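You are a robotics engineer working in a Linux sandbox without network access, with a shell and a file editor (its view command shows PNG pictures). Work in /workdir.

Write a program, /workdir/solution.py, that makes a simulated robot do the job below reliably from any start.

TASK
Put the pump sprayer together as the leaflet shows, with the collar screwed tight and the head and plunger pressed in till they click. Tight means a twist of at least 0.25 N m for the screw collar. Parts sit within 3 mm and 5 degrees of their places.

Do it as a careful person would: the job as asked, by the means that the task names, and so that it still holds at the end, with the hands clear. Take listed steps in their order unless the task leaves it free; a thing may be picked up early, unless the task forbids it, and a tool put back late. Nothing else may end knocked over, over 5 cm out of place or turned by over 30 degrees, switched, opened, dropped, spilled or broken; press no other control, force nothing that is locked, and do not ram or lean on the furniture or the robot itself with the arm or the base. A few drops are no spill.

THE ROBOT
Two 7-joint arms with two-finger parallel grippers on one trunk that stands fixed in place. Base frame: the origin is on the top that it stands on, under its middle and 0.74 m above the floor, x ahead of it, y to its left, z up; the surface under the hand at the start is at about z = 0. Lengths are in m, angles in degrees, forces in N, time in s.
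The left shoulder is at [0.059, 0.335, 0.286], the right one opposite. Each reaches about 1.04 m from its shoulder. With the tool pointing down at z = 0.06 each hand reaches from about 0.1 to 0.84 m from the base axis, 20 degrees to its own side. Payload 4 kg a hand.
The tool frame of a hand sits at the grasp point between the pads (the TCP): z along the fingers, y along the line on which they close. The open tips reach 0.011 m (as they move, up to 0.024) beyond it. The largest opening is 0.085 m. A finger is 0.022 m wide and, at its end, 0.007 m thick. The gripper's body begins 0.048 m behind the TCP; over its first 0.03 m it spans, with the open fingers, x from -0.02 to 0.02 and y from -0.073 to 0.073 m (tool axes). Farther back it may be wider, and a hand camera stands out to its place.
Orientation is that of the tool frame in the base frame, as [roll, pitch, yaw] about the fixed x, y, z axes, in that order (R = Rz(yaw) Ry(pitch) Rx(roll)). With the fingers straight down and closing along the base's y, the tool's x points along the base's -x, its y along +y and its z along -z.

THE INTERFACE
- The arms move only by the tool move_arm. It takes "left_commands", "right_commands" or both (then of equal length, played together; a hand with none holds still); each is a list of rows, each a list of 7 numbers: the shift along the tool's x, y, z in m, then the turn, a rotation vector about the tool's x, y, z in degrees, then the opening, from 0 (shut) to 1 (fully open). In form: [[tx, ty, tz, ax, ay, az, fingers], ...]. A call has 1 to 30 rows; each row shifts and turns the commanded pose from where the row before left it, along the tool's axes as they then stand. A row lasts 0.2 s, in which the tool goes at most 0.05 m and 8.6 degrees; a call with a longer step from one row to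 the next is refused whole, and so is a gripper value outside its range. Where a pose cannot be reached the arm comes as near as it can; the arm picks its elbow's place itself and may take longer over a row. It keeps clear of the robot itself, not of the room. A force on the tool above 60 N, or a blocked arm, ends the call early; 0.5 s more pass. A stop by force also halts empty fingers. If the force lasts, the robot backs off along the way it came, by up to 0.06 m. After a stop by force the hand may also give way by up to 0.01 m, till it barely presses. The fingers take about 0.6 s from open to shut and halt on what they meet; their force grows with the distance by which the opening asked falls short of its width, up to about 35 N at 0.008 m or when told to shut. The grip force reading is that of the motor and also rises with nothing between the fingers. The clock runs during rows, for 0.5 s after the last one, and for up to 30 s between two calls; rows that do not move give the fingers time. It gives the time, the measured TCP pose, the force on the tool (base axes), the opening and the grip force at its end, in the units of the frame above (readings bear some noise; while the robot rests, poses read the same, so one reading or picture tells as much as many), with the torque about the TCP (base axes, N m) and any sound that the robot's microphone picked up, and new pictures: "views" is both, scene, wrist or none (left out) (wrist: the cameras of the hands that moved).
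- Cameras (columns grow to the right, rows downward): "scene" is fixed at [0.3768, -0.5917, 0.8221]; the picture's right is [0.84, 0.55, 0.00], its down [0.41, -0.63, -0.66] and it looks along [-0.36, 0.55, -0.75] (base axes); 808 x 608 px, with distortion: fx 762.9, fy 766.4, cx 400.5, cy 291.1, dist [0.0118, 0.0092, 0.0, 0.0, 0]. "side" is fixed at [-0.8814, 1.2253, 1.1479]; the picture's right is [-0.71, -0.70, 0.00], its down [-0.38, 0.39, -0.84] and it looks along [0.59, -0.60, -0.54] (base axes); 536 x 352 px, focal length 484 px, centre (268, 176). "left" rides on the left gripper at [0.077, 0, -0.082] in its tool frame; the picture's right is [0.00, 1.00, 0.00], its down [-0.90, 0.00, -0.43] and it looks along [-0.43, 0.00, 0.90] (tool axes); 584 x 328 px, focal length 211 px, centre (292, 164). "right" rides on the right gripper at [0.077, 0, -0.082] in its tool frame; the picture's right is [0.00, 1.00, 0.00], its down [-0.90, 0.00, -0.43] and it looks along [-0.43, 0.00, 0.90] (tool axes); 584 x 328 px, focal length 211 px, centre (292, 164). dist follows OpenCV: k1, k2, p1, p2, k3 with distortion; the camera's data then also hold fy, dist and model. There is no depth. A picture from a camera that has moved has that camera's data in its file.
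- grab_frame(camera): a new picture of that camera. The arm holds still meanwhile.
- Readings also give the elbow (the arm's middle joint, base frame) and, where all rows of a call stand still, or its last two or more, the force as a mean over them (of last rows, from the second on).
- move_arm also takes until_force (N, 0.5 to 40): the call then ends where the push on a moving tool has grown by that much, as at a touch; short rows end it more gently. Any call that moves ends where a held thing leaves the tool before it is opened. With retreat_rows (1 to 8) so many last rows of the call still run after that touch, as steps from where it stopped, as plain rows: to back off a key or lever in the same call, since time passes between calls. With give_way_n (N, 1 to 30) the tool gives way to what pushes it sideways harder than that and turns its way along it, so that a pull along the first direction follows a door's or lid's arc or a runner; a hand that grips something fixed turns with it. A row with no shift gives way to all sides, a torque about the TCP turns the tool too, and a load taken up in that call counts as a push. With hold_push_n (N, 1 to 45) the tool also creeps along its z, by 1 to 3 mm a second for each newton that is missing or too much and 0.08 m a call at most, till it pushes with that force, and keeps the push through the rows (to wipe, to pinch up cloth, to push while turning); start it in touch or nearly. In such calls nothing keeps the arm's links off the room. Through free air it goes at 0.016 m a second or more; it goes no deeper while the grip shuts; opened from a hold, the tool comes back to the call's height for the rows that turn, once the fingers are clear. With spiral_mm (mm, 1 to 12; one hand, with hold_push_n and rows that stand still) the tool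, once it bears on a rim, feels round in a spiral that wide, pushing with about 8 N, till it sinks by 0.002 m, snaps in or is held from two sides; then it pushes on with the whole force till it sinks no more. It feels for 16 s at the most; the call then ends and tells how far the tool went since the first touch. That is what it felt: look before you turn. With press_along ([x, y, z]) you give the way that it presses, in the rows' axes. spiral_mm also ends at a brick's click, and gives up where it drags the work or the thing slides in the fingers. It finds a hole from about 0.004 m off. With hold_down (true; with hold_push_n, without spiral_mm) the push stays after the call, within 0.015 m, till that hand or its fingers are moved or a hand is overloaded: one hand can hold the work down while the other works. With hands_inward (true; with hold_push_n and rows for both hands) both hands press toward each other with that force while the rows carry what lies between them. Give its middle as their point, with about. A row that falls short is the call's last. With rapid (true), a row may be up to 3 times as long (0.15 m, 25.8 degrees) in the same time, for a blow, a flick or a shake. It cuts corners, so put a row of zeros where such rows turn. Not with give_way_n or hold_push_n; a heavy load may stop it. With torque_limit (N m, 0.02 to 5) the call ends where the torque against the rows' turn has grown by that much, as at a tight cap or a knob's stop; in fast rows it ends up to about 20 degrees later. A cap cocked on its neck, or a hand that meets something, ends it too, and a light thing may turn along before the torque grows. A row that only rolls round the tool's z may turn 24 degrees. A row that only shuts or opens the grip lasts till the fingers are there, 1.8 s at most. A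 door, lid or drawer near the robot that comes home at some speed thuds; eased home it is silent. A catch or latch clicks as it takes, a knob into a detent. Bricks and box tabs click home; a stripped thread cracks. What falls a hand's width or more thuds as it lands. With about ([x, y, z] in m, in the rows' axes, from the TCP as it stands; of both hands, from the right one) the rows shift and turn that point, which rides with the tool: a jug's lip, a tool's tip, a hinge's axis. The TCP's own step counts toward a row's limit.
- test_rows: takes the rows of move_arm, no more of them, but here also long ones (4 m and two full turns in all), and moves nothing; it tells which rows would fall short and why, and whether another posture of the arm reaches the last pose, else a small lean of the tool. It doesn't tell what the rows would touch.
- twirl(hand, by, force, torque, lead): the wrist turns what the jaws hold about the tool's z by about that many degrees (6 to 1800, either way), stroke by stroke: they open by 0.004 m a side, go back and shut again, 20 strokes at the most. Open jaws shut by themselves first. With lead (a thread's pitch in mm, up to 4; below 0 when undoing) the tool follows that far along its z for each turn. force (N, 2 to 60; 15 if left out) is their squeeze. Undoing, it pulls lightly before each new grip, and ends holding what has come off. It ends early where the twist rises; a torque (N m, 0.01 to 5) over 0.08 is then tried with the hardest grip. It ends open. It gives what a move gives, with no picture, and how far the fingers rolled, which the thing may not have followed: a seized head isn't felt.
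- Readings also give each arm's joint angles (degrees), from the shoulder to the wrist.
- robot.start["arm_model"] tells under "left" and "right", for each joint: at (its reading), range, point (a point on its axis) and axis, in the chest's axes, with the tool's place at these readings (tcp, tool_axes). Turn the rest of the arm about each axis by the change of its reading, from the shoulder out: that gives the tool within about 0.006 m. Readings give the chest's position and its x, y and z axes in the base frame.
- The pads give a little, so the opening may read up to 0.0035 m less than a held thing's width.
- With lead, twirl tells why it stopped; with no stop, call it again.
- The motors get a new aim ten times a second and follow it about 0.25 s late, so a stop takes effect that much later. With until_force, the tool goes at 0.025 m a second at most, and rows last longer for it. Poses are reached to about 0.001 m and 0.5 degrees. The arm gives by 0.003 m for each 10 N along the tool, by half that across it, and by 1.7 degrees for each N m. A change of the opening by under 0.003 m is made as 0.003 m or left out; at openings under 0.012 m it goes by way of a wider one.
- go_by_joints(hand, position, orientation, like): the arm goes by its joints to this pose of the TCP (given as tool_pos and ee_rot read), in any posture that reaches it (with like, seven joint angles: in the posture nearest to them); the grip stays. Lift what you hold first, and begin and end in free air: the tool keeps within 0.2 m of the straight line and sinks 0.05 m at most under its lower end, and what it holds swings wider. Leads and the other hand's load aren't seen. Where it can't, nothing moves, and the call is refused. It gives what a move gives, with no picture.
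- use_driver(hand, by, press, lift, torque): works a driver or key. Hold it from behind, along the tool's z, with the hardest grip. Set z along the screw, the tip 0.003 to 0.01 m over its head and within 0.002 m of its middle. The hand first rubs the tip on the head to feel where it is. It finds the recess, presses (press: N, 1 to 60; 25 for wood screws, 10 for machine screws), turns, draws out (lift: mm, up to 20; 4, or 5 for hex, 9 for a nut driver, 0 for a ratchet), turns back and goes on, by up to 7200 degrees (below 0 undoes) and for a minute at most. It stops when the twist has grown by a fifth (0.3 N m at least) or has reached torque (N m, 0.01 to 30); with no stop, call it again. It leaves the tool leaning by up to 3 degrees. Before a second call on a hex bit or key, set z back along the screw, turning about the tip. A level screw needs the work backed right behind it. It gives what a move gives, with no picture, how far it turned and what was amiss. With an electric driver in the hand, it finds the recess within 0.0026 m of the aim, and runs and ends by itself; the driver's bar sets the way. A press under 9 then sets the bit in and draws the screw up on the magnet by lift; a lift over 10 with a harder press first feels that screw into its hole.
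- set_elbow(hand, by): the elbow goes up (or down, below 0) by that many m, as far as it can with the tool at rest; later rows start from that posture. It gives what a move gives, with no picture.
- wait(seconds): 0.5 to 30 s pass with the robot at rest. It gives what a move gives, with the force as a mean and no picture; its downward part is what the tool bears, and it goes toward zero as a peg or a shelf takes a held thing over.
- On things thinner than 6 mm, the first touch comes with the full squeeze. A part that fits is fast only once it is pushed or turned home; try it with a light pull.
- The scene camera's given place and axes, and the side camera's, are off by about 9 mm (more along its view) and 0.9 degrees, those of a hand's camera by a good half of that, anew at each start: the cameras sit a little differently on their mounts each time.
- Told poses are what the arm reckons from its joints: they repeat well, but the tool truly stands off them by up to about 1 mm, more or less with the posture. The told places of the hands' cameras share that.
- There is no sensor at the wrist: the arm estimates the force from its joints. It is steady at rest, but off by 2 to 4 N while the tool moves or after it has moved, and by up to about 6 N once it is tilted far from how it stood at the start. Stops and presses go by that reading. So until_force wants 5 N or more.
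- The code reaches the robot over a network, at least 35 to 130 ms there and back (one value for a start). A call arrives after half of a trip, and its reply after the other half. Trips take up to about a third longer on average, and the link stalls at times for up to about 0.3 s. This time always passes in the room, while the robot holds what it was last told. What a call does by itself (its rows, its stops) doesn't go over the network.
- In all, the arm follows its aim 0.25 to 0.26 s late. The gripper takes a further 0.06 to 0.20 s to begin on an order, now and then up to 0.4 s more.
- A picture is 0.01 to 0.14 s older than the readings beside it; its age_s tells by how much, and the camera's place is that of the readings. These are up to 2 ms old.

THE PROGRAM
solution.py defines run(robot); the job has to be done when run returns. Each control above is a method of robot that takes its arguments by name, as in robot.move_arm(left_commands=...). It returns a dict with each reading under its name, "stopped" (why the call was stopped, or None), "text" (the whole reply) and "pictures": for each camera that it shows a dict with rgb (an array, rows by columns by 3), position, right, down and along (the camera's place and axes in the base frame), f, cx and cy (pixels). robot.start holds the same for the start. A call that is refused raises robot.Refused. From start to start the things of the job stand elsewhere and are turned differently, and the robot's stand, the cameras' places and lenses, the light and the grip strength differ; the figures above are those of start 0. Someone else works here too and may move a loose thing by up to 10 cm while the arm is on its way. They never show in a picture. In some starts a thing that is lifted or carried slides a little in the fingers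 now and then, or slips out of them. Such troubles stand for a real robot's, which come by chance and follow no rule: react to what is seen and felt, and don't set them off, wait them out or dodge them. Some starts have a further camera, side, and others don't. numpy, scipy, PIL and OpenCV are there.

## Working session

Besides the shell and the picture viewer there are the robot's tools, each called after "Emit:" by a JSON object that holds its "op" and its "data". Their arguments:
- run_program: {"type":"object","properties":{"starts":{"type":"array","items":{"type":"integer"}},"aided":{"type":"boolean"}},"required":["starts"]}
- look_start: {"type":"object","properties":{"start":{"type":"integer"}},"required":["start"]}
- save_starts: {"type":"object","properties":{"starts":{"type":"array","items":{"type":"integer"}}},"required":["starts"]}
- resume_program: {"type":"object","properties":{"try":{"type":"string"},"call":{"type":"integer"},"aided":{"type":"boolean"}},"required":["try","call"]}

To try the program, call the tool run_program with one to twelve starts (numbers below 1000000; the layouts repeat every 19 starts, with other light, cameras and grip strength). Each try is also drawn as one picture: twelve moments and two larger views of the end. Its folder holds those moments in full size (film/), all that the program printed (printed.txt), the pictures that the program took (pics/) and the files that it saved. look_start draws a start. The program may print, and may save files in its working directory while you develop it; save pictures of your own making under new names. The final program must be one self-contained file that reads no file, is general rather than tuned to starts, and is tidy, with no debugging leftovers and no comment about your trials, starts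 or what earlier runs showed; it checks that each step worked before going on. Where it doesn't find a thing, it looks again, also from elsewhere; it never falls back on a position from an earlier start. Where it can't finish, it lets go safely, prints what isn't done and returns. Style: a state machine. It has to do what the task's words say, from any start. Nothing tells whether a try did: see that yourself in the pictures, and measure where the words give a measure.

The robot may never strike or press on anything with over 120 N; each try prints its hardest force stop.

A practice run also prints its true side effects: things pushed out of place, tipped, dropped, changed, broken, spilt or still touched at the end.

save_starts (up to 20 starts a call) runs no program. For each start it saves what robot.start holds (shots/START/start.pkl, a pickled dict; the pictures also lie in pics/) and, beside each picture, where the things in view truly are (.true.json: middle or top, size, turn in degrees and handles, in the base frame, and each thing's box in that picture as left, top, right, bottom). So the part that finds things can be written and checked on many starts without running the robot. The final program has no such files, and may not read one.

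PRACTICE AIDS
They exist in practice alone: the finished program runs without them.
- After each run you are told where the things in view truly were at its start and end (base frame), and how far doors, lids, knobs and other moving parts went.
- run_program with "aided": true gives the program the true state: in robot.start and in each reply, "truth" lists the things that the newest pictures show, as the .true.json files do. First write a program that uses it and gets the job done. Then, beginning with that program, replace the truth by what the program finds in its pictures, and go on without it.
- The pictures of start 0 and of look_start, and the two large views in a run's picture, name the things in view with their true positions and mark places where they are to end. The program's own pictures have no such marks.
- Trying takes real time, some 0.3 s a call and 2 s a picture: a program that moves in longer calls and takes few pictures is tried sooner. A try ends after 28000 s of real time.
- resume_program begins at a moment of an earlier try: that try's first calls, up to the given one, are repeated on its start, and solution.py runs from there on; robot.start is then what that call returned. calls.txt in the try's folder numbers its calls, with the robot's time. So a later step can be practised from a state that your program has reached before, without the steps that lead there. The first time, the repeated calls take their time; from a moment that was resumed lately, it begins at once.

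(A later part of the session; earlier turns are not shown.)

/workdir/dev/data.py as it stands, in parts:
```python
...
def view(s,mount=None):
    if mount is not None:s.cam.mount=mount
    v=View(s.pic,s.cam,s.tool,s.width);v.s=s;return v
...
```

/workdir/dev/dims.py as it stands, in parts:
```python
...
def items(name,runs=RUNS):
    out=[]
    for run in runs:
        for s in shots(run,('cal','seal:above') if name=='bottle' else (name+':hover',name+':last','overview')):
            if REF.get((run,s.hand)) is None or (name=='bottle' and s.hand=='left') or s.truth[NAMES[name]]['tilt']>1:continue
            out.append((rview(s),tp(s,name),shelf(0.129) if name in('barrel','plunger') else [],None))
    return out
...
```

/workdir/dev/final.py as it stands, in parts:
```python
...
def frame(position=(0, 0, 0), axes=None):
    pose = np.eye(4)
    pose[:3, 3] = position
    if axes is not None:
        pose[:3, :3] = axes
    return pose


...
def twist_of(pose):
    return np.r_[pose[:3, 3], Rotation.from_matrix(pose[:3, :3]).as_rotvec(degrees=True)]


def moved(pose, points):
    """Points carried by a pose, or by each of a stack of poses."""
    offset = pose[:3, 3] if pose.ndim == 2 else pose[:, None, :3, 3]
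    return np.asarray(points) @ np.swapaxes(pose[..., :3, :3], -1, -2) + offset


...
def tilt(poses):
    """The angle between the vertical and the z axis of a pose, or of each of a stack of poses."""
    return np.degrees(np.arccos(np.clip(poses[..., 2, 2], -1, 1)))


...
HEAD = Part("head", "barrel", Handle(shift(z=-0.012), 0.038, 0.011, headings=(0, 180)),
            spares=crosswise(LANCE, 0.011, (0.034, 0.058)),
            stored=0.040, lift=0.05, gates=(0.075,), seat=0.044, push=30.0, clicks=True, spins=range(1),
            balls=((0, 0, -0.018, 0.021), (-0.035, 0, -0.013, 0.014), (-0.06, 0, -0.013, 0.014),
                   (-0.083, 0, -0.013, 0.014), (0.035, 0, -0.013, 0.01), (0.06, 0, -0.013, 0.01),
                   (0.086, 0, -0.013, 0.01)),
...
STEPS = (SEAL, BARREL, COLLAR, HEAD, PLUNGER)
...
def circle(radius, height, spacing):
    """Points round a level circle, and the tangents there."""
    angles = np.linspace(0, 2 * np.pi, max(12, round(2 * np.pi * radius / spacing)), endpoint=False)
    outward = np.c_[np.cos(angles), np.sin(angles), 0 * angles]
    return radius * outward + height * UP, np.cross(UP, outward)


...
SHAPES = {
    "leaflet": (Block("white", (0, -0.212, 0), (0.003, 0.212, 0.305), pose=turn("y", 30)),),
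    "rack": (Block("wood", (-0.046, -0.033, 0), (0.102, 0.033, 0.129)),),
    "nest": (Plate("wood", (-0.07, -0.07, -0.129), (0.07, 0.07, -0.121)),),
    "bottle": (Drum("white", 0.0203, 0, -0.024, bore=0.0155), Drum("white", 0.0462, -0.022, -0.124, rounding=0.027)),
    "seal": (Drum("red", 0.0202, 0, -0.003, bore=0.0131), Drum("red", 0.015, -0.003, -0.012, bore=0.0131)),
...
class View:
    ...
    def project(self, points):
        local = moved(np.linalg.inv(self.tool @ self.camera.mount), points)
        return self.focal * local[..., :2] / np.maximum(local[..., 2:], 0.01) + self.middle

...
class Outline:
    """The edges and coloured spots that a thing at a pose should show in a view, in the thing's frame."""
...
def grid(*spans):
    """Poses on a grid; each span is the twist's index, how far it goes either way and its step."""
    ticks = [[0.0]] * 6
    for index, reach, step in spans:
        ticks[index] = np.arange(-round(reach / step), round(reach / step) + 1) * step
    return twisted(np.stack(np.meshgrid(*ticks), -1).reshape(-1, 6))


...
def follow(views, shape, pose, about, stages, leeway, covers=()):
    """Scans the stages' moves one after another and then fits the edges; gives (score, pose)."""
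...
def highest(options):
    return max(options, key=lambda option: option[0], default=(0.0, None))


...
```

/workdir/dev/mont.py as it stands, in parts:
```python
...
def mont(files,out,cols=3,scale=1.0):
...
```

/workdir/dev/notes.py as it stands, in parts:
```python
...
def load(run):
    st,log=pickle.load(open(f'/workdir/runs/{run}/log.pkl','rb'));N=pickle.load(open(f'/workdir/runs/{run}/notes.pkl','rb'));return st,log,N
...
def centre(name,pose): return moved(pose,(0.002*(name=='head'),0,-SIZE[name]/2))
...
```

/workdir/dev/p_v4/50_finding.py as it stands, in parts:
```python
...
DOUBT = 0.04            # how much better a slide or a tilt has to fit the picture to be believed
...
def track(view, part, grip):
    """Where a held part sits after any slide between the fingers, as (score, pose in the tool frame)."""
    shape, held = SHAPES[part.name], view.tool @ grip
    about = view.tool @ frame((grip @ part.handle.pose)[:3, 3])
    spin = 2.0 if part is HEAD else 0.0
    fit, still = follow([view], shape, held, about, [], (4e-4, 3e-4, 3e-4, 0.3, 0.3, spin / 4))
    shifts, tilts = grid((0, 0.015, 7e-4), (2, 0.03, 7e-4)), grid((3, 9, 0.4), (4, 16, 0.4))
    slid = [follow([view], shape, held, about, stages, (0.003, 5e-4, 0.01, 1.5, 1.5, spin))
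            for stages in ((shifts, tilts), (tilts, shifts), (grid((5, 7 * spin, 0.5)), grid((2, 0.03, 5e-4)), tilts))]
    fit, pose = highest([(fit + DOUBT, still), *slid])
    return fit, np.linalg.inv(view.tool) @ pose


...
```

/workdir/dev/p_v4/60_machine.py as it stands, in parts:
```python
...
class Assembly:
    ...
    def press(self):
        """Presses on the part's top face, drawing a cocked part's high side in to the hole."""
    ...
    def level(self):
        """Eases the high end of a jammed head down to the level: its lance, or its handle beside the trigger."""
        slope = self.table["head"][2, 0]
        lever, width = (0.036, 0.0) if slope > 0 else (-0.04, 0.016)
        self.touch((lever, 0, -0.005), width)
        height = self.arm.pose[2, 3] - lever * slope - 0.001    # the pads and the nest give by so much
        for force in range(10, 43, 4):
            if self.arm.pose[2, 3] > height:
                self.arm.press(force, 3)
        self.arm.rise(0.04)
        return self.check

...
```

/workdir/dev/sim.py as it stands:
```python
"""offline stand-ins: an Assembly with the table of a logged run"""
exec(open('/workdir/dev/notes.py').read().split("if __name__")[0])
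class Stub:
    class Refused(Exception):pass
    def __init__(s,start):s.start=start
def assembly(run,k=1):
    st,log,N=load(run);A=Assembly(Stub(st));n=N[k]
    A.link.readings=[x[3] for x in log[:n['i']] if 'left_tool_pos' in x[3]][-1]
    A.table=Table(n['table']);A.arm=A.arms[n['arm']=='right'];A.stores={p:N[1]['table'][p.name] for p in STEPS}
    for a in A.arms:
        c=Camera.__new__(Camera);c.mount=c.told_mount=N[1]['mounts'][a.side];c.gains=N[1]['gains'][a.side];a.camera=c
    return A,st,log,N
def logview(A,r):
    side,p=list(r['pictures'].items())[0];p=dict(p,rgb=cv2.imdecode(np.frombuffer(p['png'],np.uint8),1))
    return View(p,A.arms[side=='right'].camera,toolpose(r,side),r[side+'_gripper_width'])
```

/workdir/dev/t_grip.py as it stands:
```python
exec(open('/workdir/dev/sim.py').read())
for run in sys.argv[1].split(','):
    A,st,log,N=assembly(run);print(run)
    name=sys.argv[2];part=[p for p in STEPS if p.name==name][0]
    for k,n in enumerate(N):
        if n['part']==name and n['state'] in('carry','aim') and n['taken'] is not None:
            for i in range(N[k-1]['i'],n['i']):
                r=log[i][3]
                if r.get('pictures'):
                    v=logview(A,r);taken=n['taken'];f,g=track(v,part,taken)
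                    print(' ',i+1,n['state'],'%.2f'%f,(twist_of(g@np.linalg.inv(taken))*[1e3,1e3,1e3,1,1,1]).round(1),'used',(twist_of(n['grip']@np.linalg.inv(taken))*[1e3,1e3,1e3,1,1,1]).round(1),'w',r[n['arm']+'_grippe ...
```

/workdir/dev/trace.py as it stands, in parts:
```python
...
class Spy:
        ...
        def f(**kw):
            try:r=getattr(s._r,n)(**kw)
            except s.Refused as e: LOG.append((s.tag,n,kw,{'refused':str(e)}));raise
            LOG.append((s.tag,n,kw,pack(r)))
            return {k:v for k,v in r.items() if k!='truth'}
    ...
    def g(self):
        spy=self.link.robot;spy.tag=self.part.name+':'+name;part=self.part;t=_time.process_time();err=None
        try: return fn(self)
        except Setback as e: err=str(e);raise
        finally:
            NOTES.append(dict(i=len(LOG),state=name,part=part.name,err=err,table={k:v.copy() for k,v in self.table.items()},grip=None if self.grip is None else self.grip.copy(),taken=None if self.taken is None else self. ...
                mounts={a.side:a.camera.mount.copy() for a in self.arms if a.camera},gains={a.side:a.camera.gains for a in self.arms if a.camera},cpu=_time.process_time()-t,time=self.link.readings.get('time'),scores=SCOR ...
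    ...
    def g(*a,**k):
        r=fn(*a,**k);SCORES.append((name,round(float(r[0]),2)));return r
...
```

```bash
cd /workdir; cat > dev/t_track2.py <<'E'
exec(open('/workdir/dev/sim.py').read())
def hyps(view,part,grip):
    shape, held = SHAPES[part.name], view.tool @ grip
    about = view.tool @ frame((grip @ part.handle.pose)[:3, 3])
    spin = 2.0 if part is HEAD else 0.0
    still = follow([view], shape, held, about, [], (4e-4, 3e-4, 3e-4, 0.3, 0.3, spin / 4))
    shifts, tilts = grid((0, 0.015, 7e-4), (2, 0.03, 7e-4)), grid((3, 9, 0.4), (4, 16, 0.4))
    slid = highest([follow([view], shape, held, about, stages, (0.003, 5e-4, 0.01, 1.5, 1.5, spin))
            for stages in ((shifts, tilts), (tilts, shifts), (grid((5, 7 * spin, 0.5)), grid((2, 0.03, 5e-4)), tilts))])
    inv=np.linalg.inv(view.tool)
    return (still[0],inv@still[1]),(slid[0],inv@slid[1])
def job(a):
    run,name=a
    try:A,st,log,N=assembly(run)
    except Exception:return []
    part=[p for p in STEPS if p.name==name][0];out=[]
    for k,n in enumerate(N):
        if n['part']==name and n['state'] in('carry','aim') and n.get('taken') is not None:
            for i in range(N[k-1]['i'],n['i']):
                r=log[i][3]
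                if r.get('pictures'):
                    v=logview(A,r);t=n['taken'];a0,a1=hyps(v,part,t);_,a2=hyps(v,part,a1[1]);_,a3=hyps(v,part,a2[1])
                    tr=[x for x in r.get('truth') or [] if x['name']==NAMES[name]]
                    out.append(dict(run=run,i=i+1,state=n['state'],tool=v.tool,taken=t,h=[a0,a1,a2,a3],tr=tr[0] if tr else None))
    return out
if __name__=='__main__':
    runs=[f.split('/')[3] for f in sorted(glob.glob('/workdir/runs/0[2-9]*/notes.pkl'))]
    with Pool(2) as P:R=[x for r in P.map(job,[(r,sys.argv[1]) for r in runs],1) for x in r]
    pickle.dump(R,open(f'/tmp/track_{sys.argv[1]}.pkl','wb'));print(len(R))
E
export OMP_NUM_THREADS=1; time python dev/t_track2.py head
```

```text
130
real	3m31.464s
user	6m32.726s
sys	0m20.873s
```

```bash
cd /workdir; cat > /tmp/a.py <<'E'
exec(open('/workdir/dev/sim.py').read())
name=sys.argv[1];R=pickle.load(open(f'/tmp/track_{name}.pkl','rb'))
K=np.array([1e3,1e3,1e3,1,1,1])
calm=[]
for x in R:
    h=x['h'];tw=[twist_of(g@np.linalg.inv(x['taken']))*K for f,g in h]
    tr=x['tr'];o=''
    if tr:o='true t%d yaw %d'%(tr['tilt'],tr.get('turn',tr.get('yaw',0)))+' est t'+'/'.join('%.1f'%tilt(x['tool']@g) for f,g in h)+' dz '+'/'.join('%.1f'%((centre(name,x['tool']@g)-tr['centre'])[2]*1e3) for f,g in h)
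    if np.abs(tw[3][3:]).max()<1.0 and np.abs(tw[3][:3]).max()<2: calm.append([*tw[1],*tw[3],h[1][0]-h[0][0],h[3][0]-h[0][0]]);continue
    print(x['run'][1:3]+'.'+x['run'][9:],x['i'],x['state'][0],' '.join('%.2f'%f for f,g in h),tw[1][[0,2,3,4,5]].round(1),tw[3][[0,2,3,4,5]].round(1),o)
print(len(calm),np.mean(calm,0).round(2),np.std(calm,0).round(2))
E
python /tmp/a.py head
```

```text
20.123 136 c 0.67 0.89 0.91 0.89 [ 0.8  1.   0.3 -3.7 -0.4] [ 1.2  0.6  0.4 -4.7 -0.4] true t4 yaw -90 est t0.3/3.4/4.2/4.4 dz 0.2/-0.6/-0.2/-0.2
21.131 150 c 0.51 0.85 0.87 0.86 [ 0.3  0.5  0.  -3.3  1.4] [-0.1  1.2 -0.4 -4.2  1.5] true t4 yaw -91 est t0.1/3.4/4.1/4.3 dz -0.1/-0.5/-1.1/-1.1
21.136 136 c 0.40 0.87 0.88 0.88 [ 0.4  1.  -0.  -2.7 -4. ] [ 0.3  1.1 -0.1 -3.1 -4.1] true t3 yaw -86 est t0.0/2.7/3.0/3.0 dz -0.1/-1.0/-1.1/-1.1
21.140 171 c 0.25 0.85 0.89 0.89 [ 0.8  0.1  0.3 -3.4  5.7] [ 0.4  0.6  0.4 -4.4  5.9] true t4 yaw -96 est t0.2/3.3/4.2/4.3 dz 0.1/0.1/-0.4/-0.4
27.208 8 c 0.38 0.86 0.86 0.86 [ 0.1  0.7  0.4 -2.9  2.5] [-0.   1.   0.7 -3.5  2.5] true t3 yaw -92 est t0.1/2.9/3.4/3.5 dz -0.1/-0.7/-0.9/-1.0
27.208 11 a 0.36 0.84 0.84 0.83 [ 0.2  0.6  0.3 -2.9  2.5] [ 0.   0.9  0.7 -3.5  2.5] true t1 yaw -90 est t3.0/0.2/0.4/0.6 dz -0.7/-1.2/-1.4/-1.5
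30.308 136 c 0.80 0.86 0.86 0.86 [ 2.  -1.6 -0.3 -2.4 -0.2] [ 1.9 -1.5 -0.4 -2.6 -0.2] true t3 yaw -90 est t0.3/2.1/2.3/2.4 dz -0.3/1.4/1.3/1.3
30.308 139 a 0.78 0.82 0.81 0.85 [ 0.6 -0.8 -0.1 -0.7 -0.1] [ 2.  -1.6 -0.3 -2.5 -0.2] true t0 yaw -90 est t3.0/2.3/2.1/0.5 dz -0.2/0.7/0.7/1.5
51.502 157 c 0.75 0.84 0.84 0.84 [ 0.5  0.9 -0.2 -2.1  0.1] [ 0.5  0.9 -0.3 -2.3  0.1] 
51.502 160 a 0.29 0.66 0.80 0.81 [-0.1  4.4 -0.1 -1.8  2.6] [ 1.5  1.  -0.2 -6.1  2.5] 
51.502 165 c 0.32 0.67 0.79 0.82 [-0.4  5.4 -0.3 -0.8  2.3] [ 1.9  0.5 -0.2 -5.7  2.5] 
51.502 168 a 0.29 0.66 0.72 0.83 [-0.4  5.3  0.2 -0.8  2.7] [ 1.9  0.5  0.2 -5.6  2.6] 
51.502 172 c 0.29 0.68 0.75 0.85 [-0.4  5.4 -0.1 -0.7  2.6] [ 1.9  0.6  0.2 -4.5  2.6] 
51.508 206 c 0.42 0.84 0.86 0.86 [ 0.6  0.4  0.  -2.6  2.8] [ 0.6  0.4  0.1 -3.   2.9] 
51.508 209 a 0.37 0.82 0.85 0.84 [ 0.6  0.4  0.2 -2.5  2.8] [ 0.6  0.4  0.3 -3.   2.9] 
52.521 257 c 0.73 0.76 0.73 0.72 [-1.8  1.  -0.4  1.5 -0.2] [ 0.4 -1.5 -1.   3.9 -0.3] 
52.521 260 a 0.70 0.75 0.72 0.72 [ 0.2 -1.1 -0.6  2.6 -0.2] [ 0.5 -1.6 -1.1  4.2 -0.2] 
52.521 265 c 0.75 0.76 0.74 0.71 [-2.   1.2 -0.4  1.3 -0.2] [ 0.4 -1.5 -0.9  4.  -0.3] 
52.521 268 a 0.70 0.75 0.71 0.71 [ 0.3 -1.2 -0.6  2.7 -0.2] [ 0.5 -1.6 -1.   4.2 -0.2] 
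52.521 273 c 0.74 0.77 0.77 0.74 [-1.8  0.9 -0.4  1.5 -0.2] [ 0.3 -1.3 -0.7  3.  -0.2] 
110 [-0.45 -0.02  0.75 -0.02 -0.08  0.15 -0.47 -0.02  0.78 -0.04 -0.1   0.16  0.04  0.04] [0.49 0.12 0.59 0.27 0.14 0.28 0.51 0.14 0.6  0.42 0.16 0.29 0.03 0.03]
```

```bash
cd /workdir; cat > /tmp/b.py <<'E'
exec(open('/workdir/dev/sim.py').read())
R=pickle.load(open('/tmp/track_head.pkl','rb'));ims=[]
for run,i in (('052_start521',257),('052_start521',260),('052_start523',143)):
    A,st,log,N=assembly(run);x=[x for x in R if x['run']==run and x['i']==i][0];r=log[i-1][3];v=logview(A,r)
    p=list(r['pictures'].values())[0];im0=cv2.imdecode(np.frombuffer(p['png'],np.uint8),1)[...,::-1]
    for f,g in (x['h'][0],x['h'][3]):
        k=3;im=cv2.resize(im0,None,fx=k,fy=k,interpolation=cv2.INTER_CUBIC);o=Outline(v,SHAPES['head'],v.tool@g)
        for q in v.project(moved(o.pose,o.points)):cv2.circle(im,tuple(np.rint(((q+0.5)*k-0.5)*16).astype(int)),16,(255,0,255),-1,cv2.LINE_AA,4)
        ims.append(im[:,240*k:345*k].copy())
mont(ims,'/workdir/v/a.png',6)
E
python /tmp/b.py
```

```text
(no output)
```

View /workdir/v/a.png

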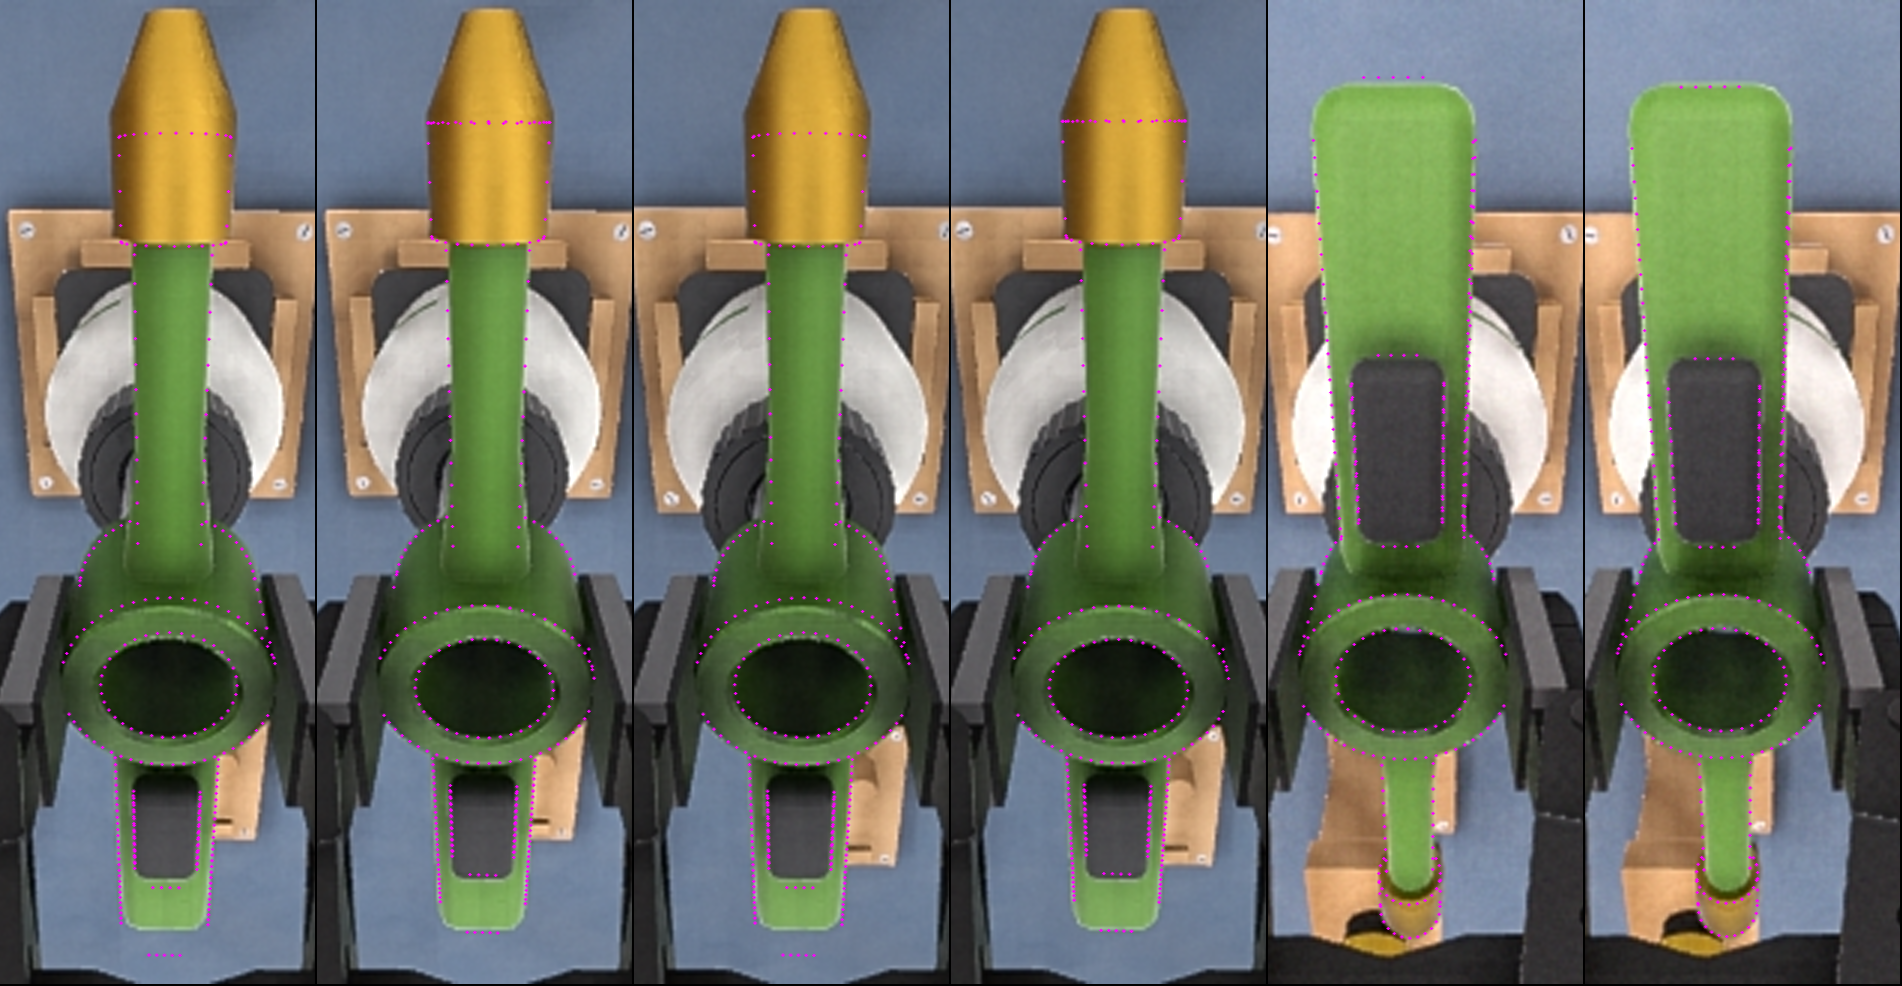

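```bash
cd /workdir; cat > dev/t_track3.py <<'E'
exec(open('/workdir/dev/sim.py').read())
def variant(view,part,grip,roll,pitch,spinl):
    shape, held = SHAPES[part.name], view.tool @ grip
    about = view.tool @ frame((grip @ part.handle.pose)[:3, 3])
    shifts, swings = grid((0, 0.015, 7e-4), (2, 0.03, 7e-4)), grid((4, 16, 0.4), (5, 14, 0.5))
    slid = highest([follow([view], shape, held, about, stages, (0.003, 5e-4, 0.01, roll, pitch, spinl))
            for stages in ((shifts, swings), (swings, shifts))])
    return slid[0],np.linalg.inv(view.tool)@slid[1]
def job(x):
    A,st,log,N=assembly(x['run']);v=logview(A,log[x['i']-1][3])
    x['h']=[x['h'][0],variant(v,HEAD,x['taken'],0.5,8,8),x['h'][3],variant(v,HEAD,x['taken'],1.5,8,8)];return x
if __name__=='__main__':
    R=pickle.load(open('/tmp/track_head.pkl','rb'))
    with Pool(2) as P:R=P.map(job,R,1)
    pickle.dump(R,open('/tmp/track_head2.pkl','wb'))
E
export OMP_NUM_THREADS=1; time python dev/t_track3.py; sed -i "s/name=sys.argv\[1\];R=pickle.load(open(f'\/tmp\/track_{name}.pkl','rb'))/name=sys.argv[1].rstrip('0123456789');R=pickle.load(open(f'\/tmp\/track_{sys.argv[1]}.pkl','rb'))/" /tmp/a.py; python /tmp/a.py head2
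```

```text
20.123 136 c 0.67 0.89 0.89 0.91 [ 1.2  0.7  0.  -4.8 -0.3] [ 1.2  0.7  0.2 -4.7 -0.4] true t4 yaw -90 est t0.3/4.5/4.4/4.4 dz 0.2/-0.2/-0.2/-0.2
21.131 150 c 0.51 0.87 0.86 0.87 [-0.1  1.1 -0.1 -4.1  1.5] [-0.1  1.1 -0.3 -4.2  1.5] true t4 yaw -91 est t0.1/4.3/4.3/4.3 dz -0.1/-1.1/-1.1/-1.0
21.136 136 c 0.40 0.88 0.88 0.88 [ 0.3  1.1 -0.  -3.  -4.1] [ 0.3  1.1 -0.1 -3.  -4.1] true t3 yaw -86 est t0.0/3.0/3.0/3.0 dz -0.1/-1.1/-1.1/-1.1
21.140 171 c 0.25 0.89 0.89 0.89 [ 0.4  0.6  0.  -4.4  5.8] [ 0.4  0.6  0.2 -4.4  5.8] true t4 yaw -96 est t0.2/4.2/4.3/4.2 dz 0.1/-0.4/-0.4/-0.4
27.208 8 c 0.38 0.87 0.86 0.87 [-0.1  1.   0.1 -3.5  2.4] [-0.   0.9  0.3 -3.5  2.4] true t3 yaw -92 est t0.1/3.4/3.5/3.4 dz -0.1/-1.0/-1.0/-0.9
27.208 11 a 0.36 0.84 0.83 0.84 [ 0.   0.8  0.1 -3.4  2.5] [ 0.1  0.8  0.4 -3.4  2.5] true t1 yaw -90 est t3.0/0.6/0.6/0.5 dz -0.7/-1.4/-1.5/-1.4
30.308 136 c 0.80 0.87 0.86 0.86 [ 1.9 -1.5 -0.1 -2.6 -0.2] [ 1.9 -1.5 -0.3 -2.6 -0.2] true t3 yaw -90 est t0.3/2.3/2.4/2.3 dz -0.3/1.3/1.3/1.3
30.308 139 a 0.78 0.85 0.85 0.85 [ 2.  -1.5 -0.1 -2.6 -0.2] [ 1.9 -1.5 -0.3 -2.6 -0.2] true t0 yaw -90 est t3.0/0.4/0.5/0.4 dz -0.2/1.5/1.5/1.5
51.500 143 c 0.74 0.79 0.81 0.80 [-1.3  1.6  0.   1.3  0.3] [-1.3  1.7  0.2  1.3  0.3] 
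51.502 157 c 0.75 0.83 0.84 0.83 [ 0.5  0.9 -0.  -2.3  0.1] [ 0.5  0.8 -0.2 -2.3  0.1] 
51.502 160 a 0.29 0.80 0.81 0.80 [ 1.5  1.  -0.  -6.3  2.5] [ 1.5  1.  -0.1 -6.3  2.5] 
51.502 165 c 0.32 0.83 0.82 0.83 [ 1.5  1.  -0.1 -6.3  2.5] [ 1.5  1.  -0.3 -6.3  2.5] 
51.502 168 a 0.29 0.84 0.83 0.83 [ 1.6  1.  -0.  -6.2  2.5] [ 1.6  1.  -0.1 -6.2  2.5] 
51.502 172 c 0.29 0.86 0.85 0.85 [ 1.5  1.  -0.  -6.2  2.5] [ 1.6  1.  -0.2 -6.2  2.5] 
51.508 206 c 0.42 0.85 0.86 0.86 [ 0.6  0.4 -0.1 -3.1  2.9] [ 0.6  0.4  0.1 -3.   2.9] 
51.508 209 a 0.37 0.83 0.84 0.84 [ 0.7  0.3 -0.  -2.8  2.9] [ 0.8  0.2  0.1 -2.7  2.9] 
52.521 257 c 0.73 0.72 0.72 0.71 [ 0.5 -1.6 -0.1  4.2 -0.2] [-0.3 -0.7 -0.6  3.4 -0.3] 
52.521 260 a 0.70 0.73 0.72 0.72 [ 0.5 -1.6 -0.1  4.2 -0.2] [ 0.5 -1.6 -0.7  4.2 -0.2] 
52.521 265 c 0.75 0.72 0.71 0.71 [ 0.5 -1.5 -0.1  4.1 -0.2] [ 0.5 -1.5 -0.6  4.1 -0.3] 
52.521 268 a 0.70 0.72 0.71 0.71 [ 0.5 -1.6 -0.1  4.2 -0.2] [ 0.5 -1.6 -0.6  4.2 -0.2] 
52.521 273 c 0.74 0.72 0.74 0.72 [-0.4 -0.6 -0.1  3.2 -0.2] [-0.5 -0.5 -0.5  3.1 -0.3] 
109 [-0.45 -0.02  0.76 -0.01 -0.1   0.15 -0.45 -0.02  0.77 -0.03 -0.1   0.15  0.04  0.04] [0.49 0.1  0.58 0.05 0.16 0.29 0.49 0.12 0.58 0.27 0.16 0.29 0.03 0.03]
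real	1m52.253s
user	3m25.929s
sys	0m13.906s
```

```bash
cd /workdir; export OMP_NUM_THREADS=1; python dev/t_track2.py plunger; python /tmp/a.py plunger;  python dev/t_track2.py barrel; python /tmp/a.py barrel
```

```text
121
25.201 195 c 0.78 0.86 0.86 0.86 [ 0.6 -0.3 -0.2 -1.3  0. ] [ 0.8 -0.5 -0.3 -1.3  0. ] true t0 yaw 80 est t0.3/1.4/1.4/1.4 dz -0.5/-0.2/0.1/0.1
30.303 267 a 0.82 0.87 0.84 0.79 [ 0.  -0.5 -0.5  0.6  0. ] [-0.7 -0.5 -0.6  2.6  0. ] true t0 yaw -128 est t0.4/0.5/2.3/2.5 dz -0.2/0.3/0.5/0.4
30.306 162 a 0.76 0.73 0.73 0.73 [-0.  -0.7  0.   1.2  0. ] [-0.1 -0.7 -0.   1.4 -0. ] true t0 yaw -120 est t0.4/1.6/1.7/1.7 dz -0.2/0.5/0.5/0.6
30.307 172 a 0.82 0.83 0.81 0.77 [-1.3  0.8  0.3  0.5 -0. ] [-1.8  0.7  0.5  2.3 -0. ] true t0 yaw -120 est t0.3/0.5/0.7/2.3 dz -0.9/-1.7/-1.7/-1.5
32.401 187 a 0.80 0.85 0.84 0.83 [-1.1  0.8  0.1  1.5  0. ] [-1.3  0.9  0.1  1.7 -0. ] 
32.402 240 c 0.80 0.78 0.79 0.79 [-1.4  2.2 -0.3 -0.1  0. ] [-1.5  2.4 -0.3 -0.1 -0. ] 
32.402 243 a 0.81 0.76 0.74 0.73 [-0.6 -0.5 -0.   2.   0. ] [-1.  -0.1  0.1  2.3  0. ] 
32.405 186 a 0.86 0.84 0.83 0.83 [-1.   0.8 -0.6  1.5 -0. ] [-1.3  1.2 -0.6  1.8  0. ] 
32.410 184 a 0.74 0.68 0.59 0.60 [-1.4  0.4  0.3  1.9 -0. ] [-1.9  0.7  0.3  2.4 -0. ] 
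32.411 170 a 0.82 0.83 0.79 0.79 [-0.9  0.5 -0.4  1.4  0. ] [-1.2  0.7 -0.4  1.8  0. ] 
51.500 167 c 0.76 0.79 0.80 0.79 [-0.2  0.3  0.1  0.2 -0. ] [-0.4  0.2  0.2  1.3 -0. ] 
51.500 170 a 0.78 0.80 0.80 0.80 [-0.4  0.3  0.2  1.2 -0. ] [-0.4  0.2  0.2  1.3  0. ] 
51.503 177 c 0.55 0.79 0.79 0.78 [-0.9  4.4 -0.   0.9 -0. ] [-1.1  4.6 -0.1  1.1 -0. ] 
51.503 180 a 0.41 0.84 0.83 0.80 [-1.1  8.7  0.   1.9 -0. ] [-1.4  8.9 -0.1  2.2 -0. ] 
51.507 171 a 0.86 0.73 0.85 0.73 [-1.9  1.8  0.2  2.1  0. ] [-2.   1.9  0.2  2.2 -0. ] 
52.514 166 a 0.82 0.77 0.75 0.75 [-0.9  0.5  0.1  1.4 -0. ] [-1.2  0.8  0.1  1.7 -0. ] 
52.515 171 a 0.85 0.79 0.76 0.76 [ 0.2 -1.6  0.7  1.6  0. ] [ 0.  -1.5  0.7  1.8 -0. ] 
52.517 170 a 0.80 0.82 0.82 0.82 [ 0.1 -1.5 -0.4  1.6  0. ] [-0.1 -1.5 -0.4  2.   0. ] 
52.520 167 c 0.60 0.86 0.86 0.86 [-0.2  4.8  0.   0.   0. ] [ 0.1  4.2  0.   0.1 -0. ] 
52.520 170 a 0.61 0.86 0.86 0.85 [ 0.3  3.9 -0.   0.1 -0. ] [ 0.2  4.  -0.1  0.  -0. ] 
52.522 170 a 0.74 0.74 0.69 0.70 [-1.1  1.  -0.3  1.9  0. ] [-1.4  1.1 -0.4  2.4 -0. ] 
52.523 186 c 0.48 0.80 0.80 0.80 [-0.2  0.9 -1.3 -1.  -0. ] [-0.   0.6 -1.4 -1.2 -0. ] 
52.523 189 a 0.59 0.83 0.83 0.83 [ 0.3 -1.  -1.4  0.4  0. ] [ 0.3 -1.  -1.5  0.5  0. ] 
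98 [-0.32 -0.06  0.41 -0.06  0.01 -0.   -0.33 -0.08  0.45 -0.07 -0.02 -0.    0.02  0.02] [0.45 0.12 0.75 0.26 0.31 0.   0.47 0.16 0.79 0.28 0.34 0.   0.03 0.03]
81
20.120 69 c 0.45 0.56 0.57 0.56 [-1.5  1.3 -0.4  0.4  0. ] [-2.   1.8 -0.3  0.7  0. ] true t0 yaw -99 est t0.3/0.8/0.8/0.9 dz -0.1/-1.4/-1.8/-1.9
20.121 79 c 0.56 0.66 0.66 0.67 [-1.8  1.4 -0.2  1.  -0. ] [-2.8  2.3 -0.2  1.4  0. ] true t0 yaw -100 est t0.1/1.0/1.3/1.4 dz -0.7/-2.1/-2.9/-2.9
20.122 69 c 0.58 0.63 0.63 0.64 [-1.3  1.6 -0.2  0.2  0. ] [-2.4  2.7 -0.1  1.1  0. ] true t0 yaw -99 est t0.3/0.5/1.3/1.4 dz -0.8/-2.4/-3.2/-3.5
20.123 69 c 0.55 0.60 0.61 0.61 [-2.1  2.2 -0.4  0.4  0. ] [-2.9  2.9 -0.4  0.7  0. ] true t0 yaw -99 est t0.1/0.4/0.5/0.8 dz 0.0/-2.2/-2.9/-2.9
20.125 81 c 0.54 0.60 0.61 0.63 [-3.5  3.7  0.   0.7  0. ] [-4.6  4.7 -0.   1.3 -0. ] true t0 yaw -100 est t0.1/0.8/1.3/1.4 dz 0.0/-3.7/-4.4/-4.7
20.126 126 c 0.57 0.62 0.60 0.60 [-2.5  2.7 -0.  -1.   0. ] [-2.7  2.9 -0.  -1.1 -0. ] true t0 yaw -100 est t0.1/0.9/1.0/1.0 dz -0.3/-3.0/-3.2/-3.2
20.128 71 c 0.57 0.63 0.64 0.64 [-2.7  3.5 -0.2  0.4 -0. ] [-3.7  4.8 -0.3  1.5  0. ] true t0 yaw -99 est t0.1/0.4/1.3/1.5 dz 0.3/-3.2/-4.0/-4.5
20.129 84 c 0.57 0.60 0.60 0.62 [-2.5  2.7 -0.  -1.  -0. ] [-2.5  2.8 -0.1 -1.1  0. ] true t0 yaw -100 est t0.1/1.0/1.1/1.1 dz 1.0/-1.7/-1.9/-1.8
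21.132 67 c 0.34 0.69 0.70 0.70 [-0.1 14.   0.  -0.9  0. ] [ 0.  13.8  0.1 -0.  -0. ] true t0 yaw -93 est t0.3/1.0/0.3/0.2 dz 13.8/-0.2/0.1/0.0
21.134 68 c 0.55 0.59 0.59 0.60 [-2.6  2.6  0.  -1.1 -0. ] [-2.1  2.2 -0.2 -0.5  0. ] true t0 yaw -100 est t0.2/0.9/0.9/0.4 dz 0.2/-2.4/-2.7/-2.0
21.136 69 c 0.51 0.65 0.67 0.70 [-1.1  1.3 -0.5  0.2 -0. ] [-3.4  3.2 -0.5  1.2  0. ] true t0 yaw -99 est t0.1/0.7/1.0/1.4 dz 0.0/-1.3/-2.4/-3.2
21.137 69 c 0.57 0.60 0.65 0.61 [-2.4  2.3  0.1  0.3  0. ] [-3.5  3.3 -0.  -0.3 -0. ] true t1 yaw -91 est t0.1/0.4/1.0/0.2 dz 0.2/-2.1/-3.1/-3.1
21.138 68 c 0.59 0.62 0.62 0.62 [-2.5  3.2  0.2  0.4  0. ] [-3.1  3.9  0.3  1.2 -0. ] true t0 yaw -100 est t0.0/0.4/1.1/1.2 dz 0.3/-2.9/-3.4/-3.5
21.139 69 c 0.55 0.63 0.66 0.62 [-1.6  1.6  0.1 -0.9 -0. ] [-2.2  2.1  0.1  0.5 -0. ] true t0 yaw -100 est t0.3/1.2/1.4/0.3 dz -0.1/-1.7/-1.8/-2.2
21.141 81 c 0.55 0.57 0.59 0.62 [-1.4  1.4 -0.   0.2  0. ] [-2.1  2.  -0.1  0.7  0. ] true t0 yaw -99 est t0.2/0.4/0.5/0.9 dz -0.0/-1.4/-1.1/-2.0
24.200 122 c 0.57 0.60 0.61 0.68 [ 0.1 -0.4  0.3 -0.8  0. ] [ 0.  -0.3  2.3 -0.8 -0. ] true t0 yaw 126 est t0.4/1.0/1.3/1.7 dz -1.4/-1.1/-1.2/-1.2
25.201 69 c 0.59 0.65 0.63 0.63 [-1.1  1.5 -0.3  0.2  0. ] [-1.7  2.1 -0.3  0.4  0. ] true t0 yaw -99 est t0.1/0.2/0.3/0.4 dz -0.4/-1.9/-2.1/-2.5
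25.202 83 c 0.28 0.52 0.53 0.53 [-0.1  7.9 -0.2  0.   0. ] [-0.3  8.1 -0.3  0.1  0. ] true t0 yaw -98 est t0.4/0.6/0.6/0.6 dz 7.8/-0.1/-0.3/-0.3
25.208 86 c 0.36 0.49 0.52 0.52 [ 0.1  5.3 -0.1 -0.3 -0. ] [-0.6  6.1 -0.  -0.2  0. ] true t0 yaw -92 est t0.2/0.1/0.1/0.1 dz 5.2/-0.1/-0.6/-0.9
25.209 68 c 0.64 0.68 0.67 0.65 [-3.   2.6  0.1  0.9 -0. ] [-3.7  3.3  0.1  1.5 -0. ] true t0 yaw -79 est t0.2/0.8/1.1/1.3 dz -0.4/-2.4/-2.9/-3.1
25.210 68 c 0.46 0.59 0.62 0.62 [-2.6  2.5 -0.3  0.9 -0. ] [-4.   3.6 -0.3  1.7  0. ] true t0 yaw -99 est t0.1/0.9/1.6/1.7 dz -0.1/-2.6/-3.4/-3.7
30.303 141 c 0.78 0.86 0.86 0.84 [ 1.7 -1.5  1.7 -0.7  0. ] [ 1.9 -1.7  2.4 -0.7 -0. ] true t0 yaw 96 est t0.2/0.8/1.0/1.0 dz -2.6/-0.6/-0.3/-0.3
30.304 68 c 0.57 0.58 0.59 0.58 [-2.4  2.2 -0.1  0.7 -0. ] [-2.7  2.5 -0.1  1.1 -0. ] true t0 yaw -79 est t0.3/0.8/1.0/1.1 dz -0.2/-2.0/-2.2/-2.2
30.308 69 c 0.53 0.61 0.62 0.66 [-1.1  1.6 -0.1  0.3  0. ] [-3.1  3.4 -0.2  1.   0. ] true t0 yaw -100 est t0.2/0.3/0.8/1.0 dz -0.1/-1.7/-3.1/-3.5
30.309 68 c 0.53 0.59 0.62 0.64 [-1.7  1.9 -0.3  0.5 -0. ] [-3.   3.2 -0.4  0.9  0. ] true t0 yaw -99 est t0.0/0.6/0.9/1.0 dz -0.0/-1.9/-2.9/-3.2
30.311 69 c 0.58 0.61 0.60 0.61 [-2.   2.3 -0.4  0.2 -0. ] [-2.9  3.3 -0.5  0.6  0. ] true t0 yaw -100 est t0.1/0.4/0.6/0.7 dz 0.6/-1.7/-2.4/-2.7
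32.401 91 c 0.56 0.66 0.66 0.66 [-2.7  1.7  0.1  0.6 -0. ] [-3.1  2.1  0.1  0.8 -0. ] 
32.402 118 c 0.20 0.65 0.66 0.66 [ 0.5 24.  -0.2  0.5 -0. ] [-0.3 25.  -0.2  0.9  0. ] 
32.405 74 c 0.49 0.55 0.60 0.61 [-1.5  1.8 -0.3  0.2  0. ] [-2.5  3.1 -0.4  0.7  0. ] 
32.406 74 c 0.57 0.67 0.67 0.67 [-2.3  2.3  0.  -1.2  0. ] [-2.4  2.4  0.1 -1.3 -0. ] 
32.407 77 c 0.47 0.63 0.63 0.63 [-0.4  2.5  0.1  0.3 -0. ] [-0.5  2.5  0.1  0.4 -0. ] 
32.408 74 c 0.49 0.60 0.55 0.57 [-2.2  2.4 -0.5 -0.3 -0. ] [-3.2  3.2 -0.4  1.1  0. ] 
32.411 75 c 0.60 0.68 0.69 0.68 [-1.8  2.  -0.1 -1.2  0. ] [-2.   2.2 -0.  -1.3 -0. ] 
51.502 87 c 0.47 0.60 0.62 0.62 [-2.1  2.2 -0.4  0.3  0. ] [-2.6  2.8 -0.4  0.5  0. ] 
51.503 82 c 0.55 0.61 0.62 0.61 [-1.2  1.6 -0.2  0.4 -0. ] [-1.8  2.1 -0.2  0.7  0. ] 
51.504 71 c 0.55 0.64 0.65 0.63 [-2.   2.4  0.2 -0.7 -0. ] [-2.2  2.6  0.3 -0.9 -0. ] 
51.509 74 c 0.59 0.65 0.66 0.66 [-1.8  2.3 -0.1  0.3 -0. ] [-3.5  3.9 -0.2  1.   0. ] 
52.513 73 c 0.66 0.74 0.76 0.75 [-3.3  3.3  0.3  0.7  0. ] [-3.9  3.5  0.3  1.7 -0. ] 
52.514 73 c 0.45 0.55 0.56 0.56 [-2.2  2.4  0.   0.4 -0. ] [-2.6  2.8  0.   0.5 -0. ] 
52.516 75 c 0.56 0.68 0.69 0.68 [-2.1  2.2 -0.1  0.2  0. ] [-2.8  3.  -0.2  0.6  0. ] 
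52.520 75 c 0.47 0.67 0.66 0.66 [-2.9  2.2  0.2 -0.5 -0. ] [-3.1  2.4  0.2 -0.6  0. ] 
52.521 76 c 0.61 0.67 0.66 0.65 [-2.   2.  -0.4 -0.6 -0. ] [-2.2  2.2 -0.4 -0.7 -0. ] 
52.523 71 c 0.56 0.66 0.67 0.66 [-2.4  2.5 -0.  -1.2 -0. ] [-2.6  2.7 -0.1 -1.3  0. ] 
38 [-0.53 -0.    0.7  -0.11  0.12 -0.   -0.55  0.01  0.72 -0.08  0.17  0.    0.04  0.04] [0.67 0.1  0.68 0.21 0.29 0.   0.72 0.15 0.7  0.21 0.35 0.   0.05 0.05]
```

```bash
cd /workdir; python - <<'E'
p='dev/p/50_finding.py';s=open(p).read()
a=s.index("    spin = 2.0 if part is HEAD else 0.0\n    fit, still");b=s.index("    return fit, np.linalg.inv(view.tool) @ pose")
s=s[:a]+'''    if part is HEAD:    # its long arms show every turn plainly
        found, turns, leeway = [], grid((4, 16, 0.4), (5, 14, 0.5)), (0.003, 5e-4, 0.01, 0.5, 8, 8)
    else:
        fit, still = follow([view], shape, held, about, [], (4e-4, 3e-4, 3e-4, 0.3, 0.3, 0))
        found, turns, leeway = [(fit + DOUBT, still)], grid((3, 9, 0.4), (4, 16, 0.4)), (0.003, 5e-4, 0.01, 1.5, 1.5, 0)
    shifts, drops = grid((0, 0.015, 7e-4), (2, 0.03, 7e-4)), grid((2, 0.03, 5e-4))
    fit, pose = highest(found + [follow([view], shape, held, about, stages, leeway)
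                                 for stages in ((shifts, turns), (turns, shifts), (drops, turns))])
'''+s[b:]
open(p,'w').write(s)
p='dev/p/60_machine.py';s=open(p).read()
s=s.replace("""        for force in range(10, 43, 4):
            if self.arm.pose[2, 3] > height:
                self.arm.press(force, 3)""","""        for force in range(10, 70, 5):
            if self.arm.pose[2, 3] > height:
                self.arm.press(min(force, 45), 3)""")
open(p,'w').write(s)
E
export OMP_NUM_THREADS=1; python dev/t_grip.py 051_start502,052_start521,052_start523,051_start500,051_start508 head; python dev/pic.py 021_start142 survey 3 1; python - <<'E'
exec(open('/workdir/dev/sim.py').read())
st,log,N=load('021_start142');print({k:v[:3,3].round(3) for k,v in N[0]['table'].items()});print([(t['name'],t['centre']) for t in st['truth']])
E
```

```text
051_start502
  157 carry 0.83 [ 0.5 -0.1  0.8 -0.  -2.4  0.1] used [ 0.5 -0.1  0.9 -0.2 -2.1  0.1] w 0.038 32.7 
  160 aim 0.80 [ 1.5 -0.   1.  -0.  -6.3  2.5] used [ 0.5 -0.1  0.9 -0.2 -2.1  0.1] w 0.038 33.1 it has slid in the fingers
  165 carry 0.83 [ 1.5 -0.   1.  -0.1 -6.3  2.5] used [-0.4  0.   5.4 -0.3 -0.8  2.3] w 0.038 32.8 
  168 aim 0.84 [ 1.6 -0.   1.  -0.  -6.2  2.5] used [-0.4  0.   5.4 -0.3 -0.8  2.3] w 0.038 33.0 it has slid in the fingers
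  172 carry 0.86 [ 1.5 -0.   1.  -0.  -6.2  2.5] used [-0.4 -0.1  5.4 -0.1 -0.7  2.6] w 0.038 32.5 
052_start521
  257 carry 0.72 [ 0.5 -0.1 -1.6 -0.1  4.2 -0.2] used [ 0. -0. -0. -0.  0.  0.] w 0.038 38.5 
  260 aim 0.73 [ 0.5 -0.1 -1.6 -0.1  4.2 -0.2] used [ 0. -0. -0. -0.  0.  0.] w 0.038 38.7 it has slid in the fingers
  265 carry 0.72 [ 0.5 -0.1 -1.5 -0.1  4.1 -0.2] used [ 0. -0. -0.  0.  0.  0.] w 0.038 38.6 
  268 aim 0.72 [ 0.5 -0.1 -1.6 -0.1  4.2 -0.2] used [ 0. -0. -0.  0.  0.  0.] w 0.038 39.0 it has slid in the fingers
  273 carry 0.72 [ 0.5 -0.1 -1.6 -0.1  4.1 -0.2] used [ 0.  0. -0.  0.  0. -0.] w 0.038 39.3 
052_start523
  140 carry 0.84 [-0.8 -0.1  1.2 -0.1 -0.1 -0. ] used [-0.9 -0.1  1.2 -0.3 -0.1 -0. ] w 0.038 35.1 
  143 aim 0.83 [-0.8 -0.   1.1 -0.1 -0.2 -0.1] used [-0.9 -0.1  1.2 -0.3 -0.1 -0. ] w 0.038 35.0 
051_start500
  143 carry 0.79 [-1.3  0.1  1.6  0.   1.3  0.3] used [-0.6  0.2  0.8  0.4  0.3  0.2] w 0.0381 37.9 
  146 aim 0.78 [-0.9  0.1  1.2  0.   0.   0.3] used [-0.6  0.2  0.8  0.4  0.3  0.2] w 0.0381 37.7 
051_start508
  206 carry 0.85 [ 0.6 -0.   0.4 -0.1 -3.1  2.9] used [ 0.6 -0.   0.4  0.  -2.6  2.8] w 0.0381 40.1 
  209 aim 0.83 [ 0.6 -0.   0.5 -0.  -3.   2.9] used [ 0.6 -0.   0.4  0.  -2.6  2.8] w 0.0381 39.6 
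{'bottle': array([ 0.211, -0.1  ,  0.129]), 'leaflet': array([0.411, 0.004, 0.   ]), 'nest': array([ 0.211, -0.1  ,  0.129]), 'seal': array([0.147, 0.13 , 0.012]), 'collar': array([ 0.038, -0.176,  0.022]), 'head': array([ 0.251, -0.349,  0.04 ]), 'plunger': array([0.231, 0.11 , 0.158]), 'barrel': array([0.231, 0.169, 0.17 ]), 'rack': array([0.23 , 0.111, 0.   ]), 'board': array([ 0.253, -0.35 ,  0.   ])}
[('neck seal', [0.145, 0.13, 0.006]), ('pump barrel', [0.23, 0.17, 0.092]), ('screw collar', [0.036, -0.176, 0.011]), ('sprayer head', [0.25, -0.348, 0.025]), ('pump plunger', [0.23, 0.11, 0.099]), ('sprayer leaflet', [0.503, -0.011, 0.133]), ('sprayer bottle', [0.21, -0.1, 0.069])]
```

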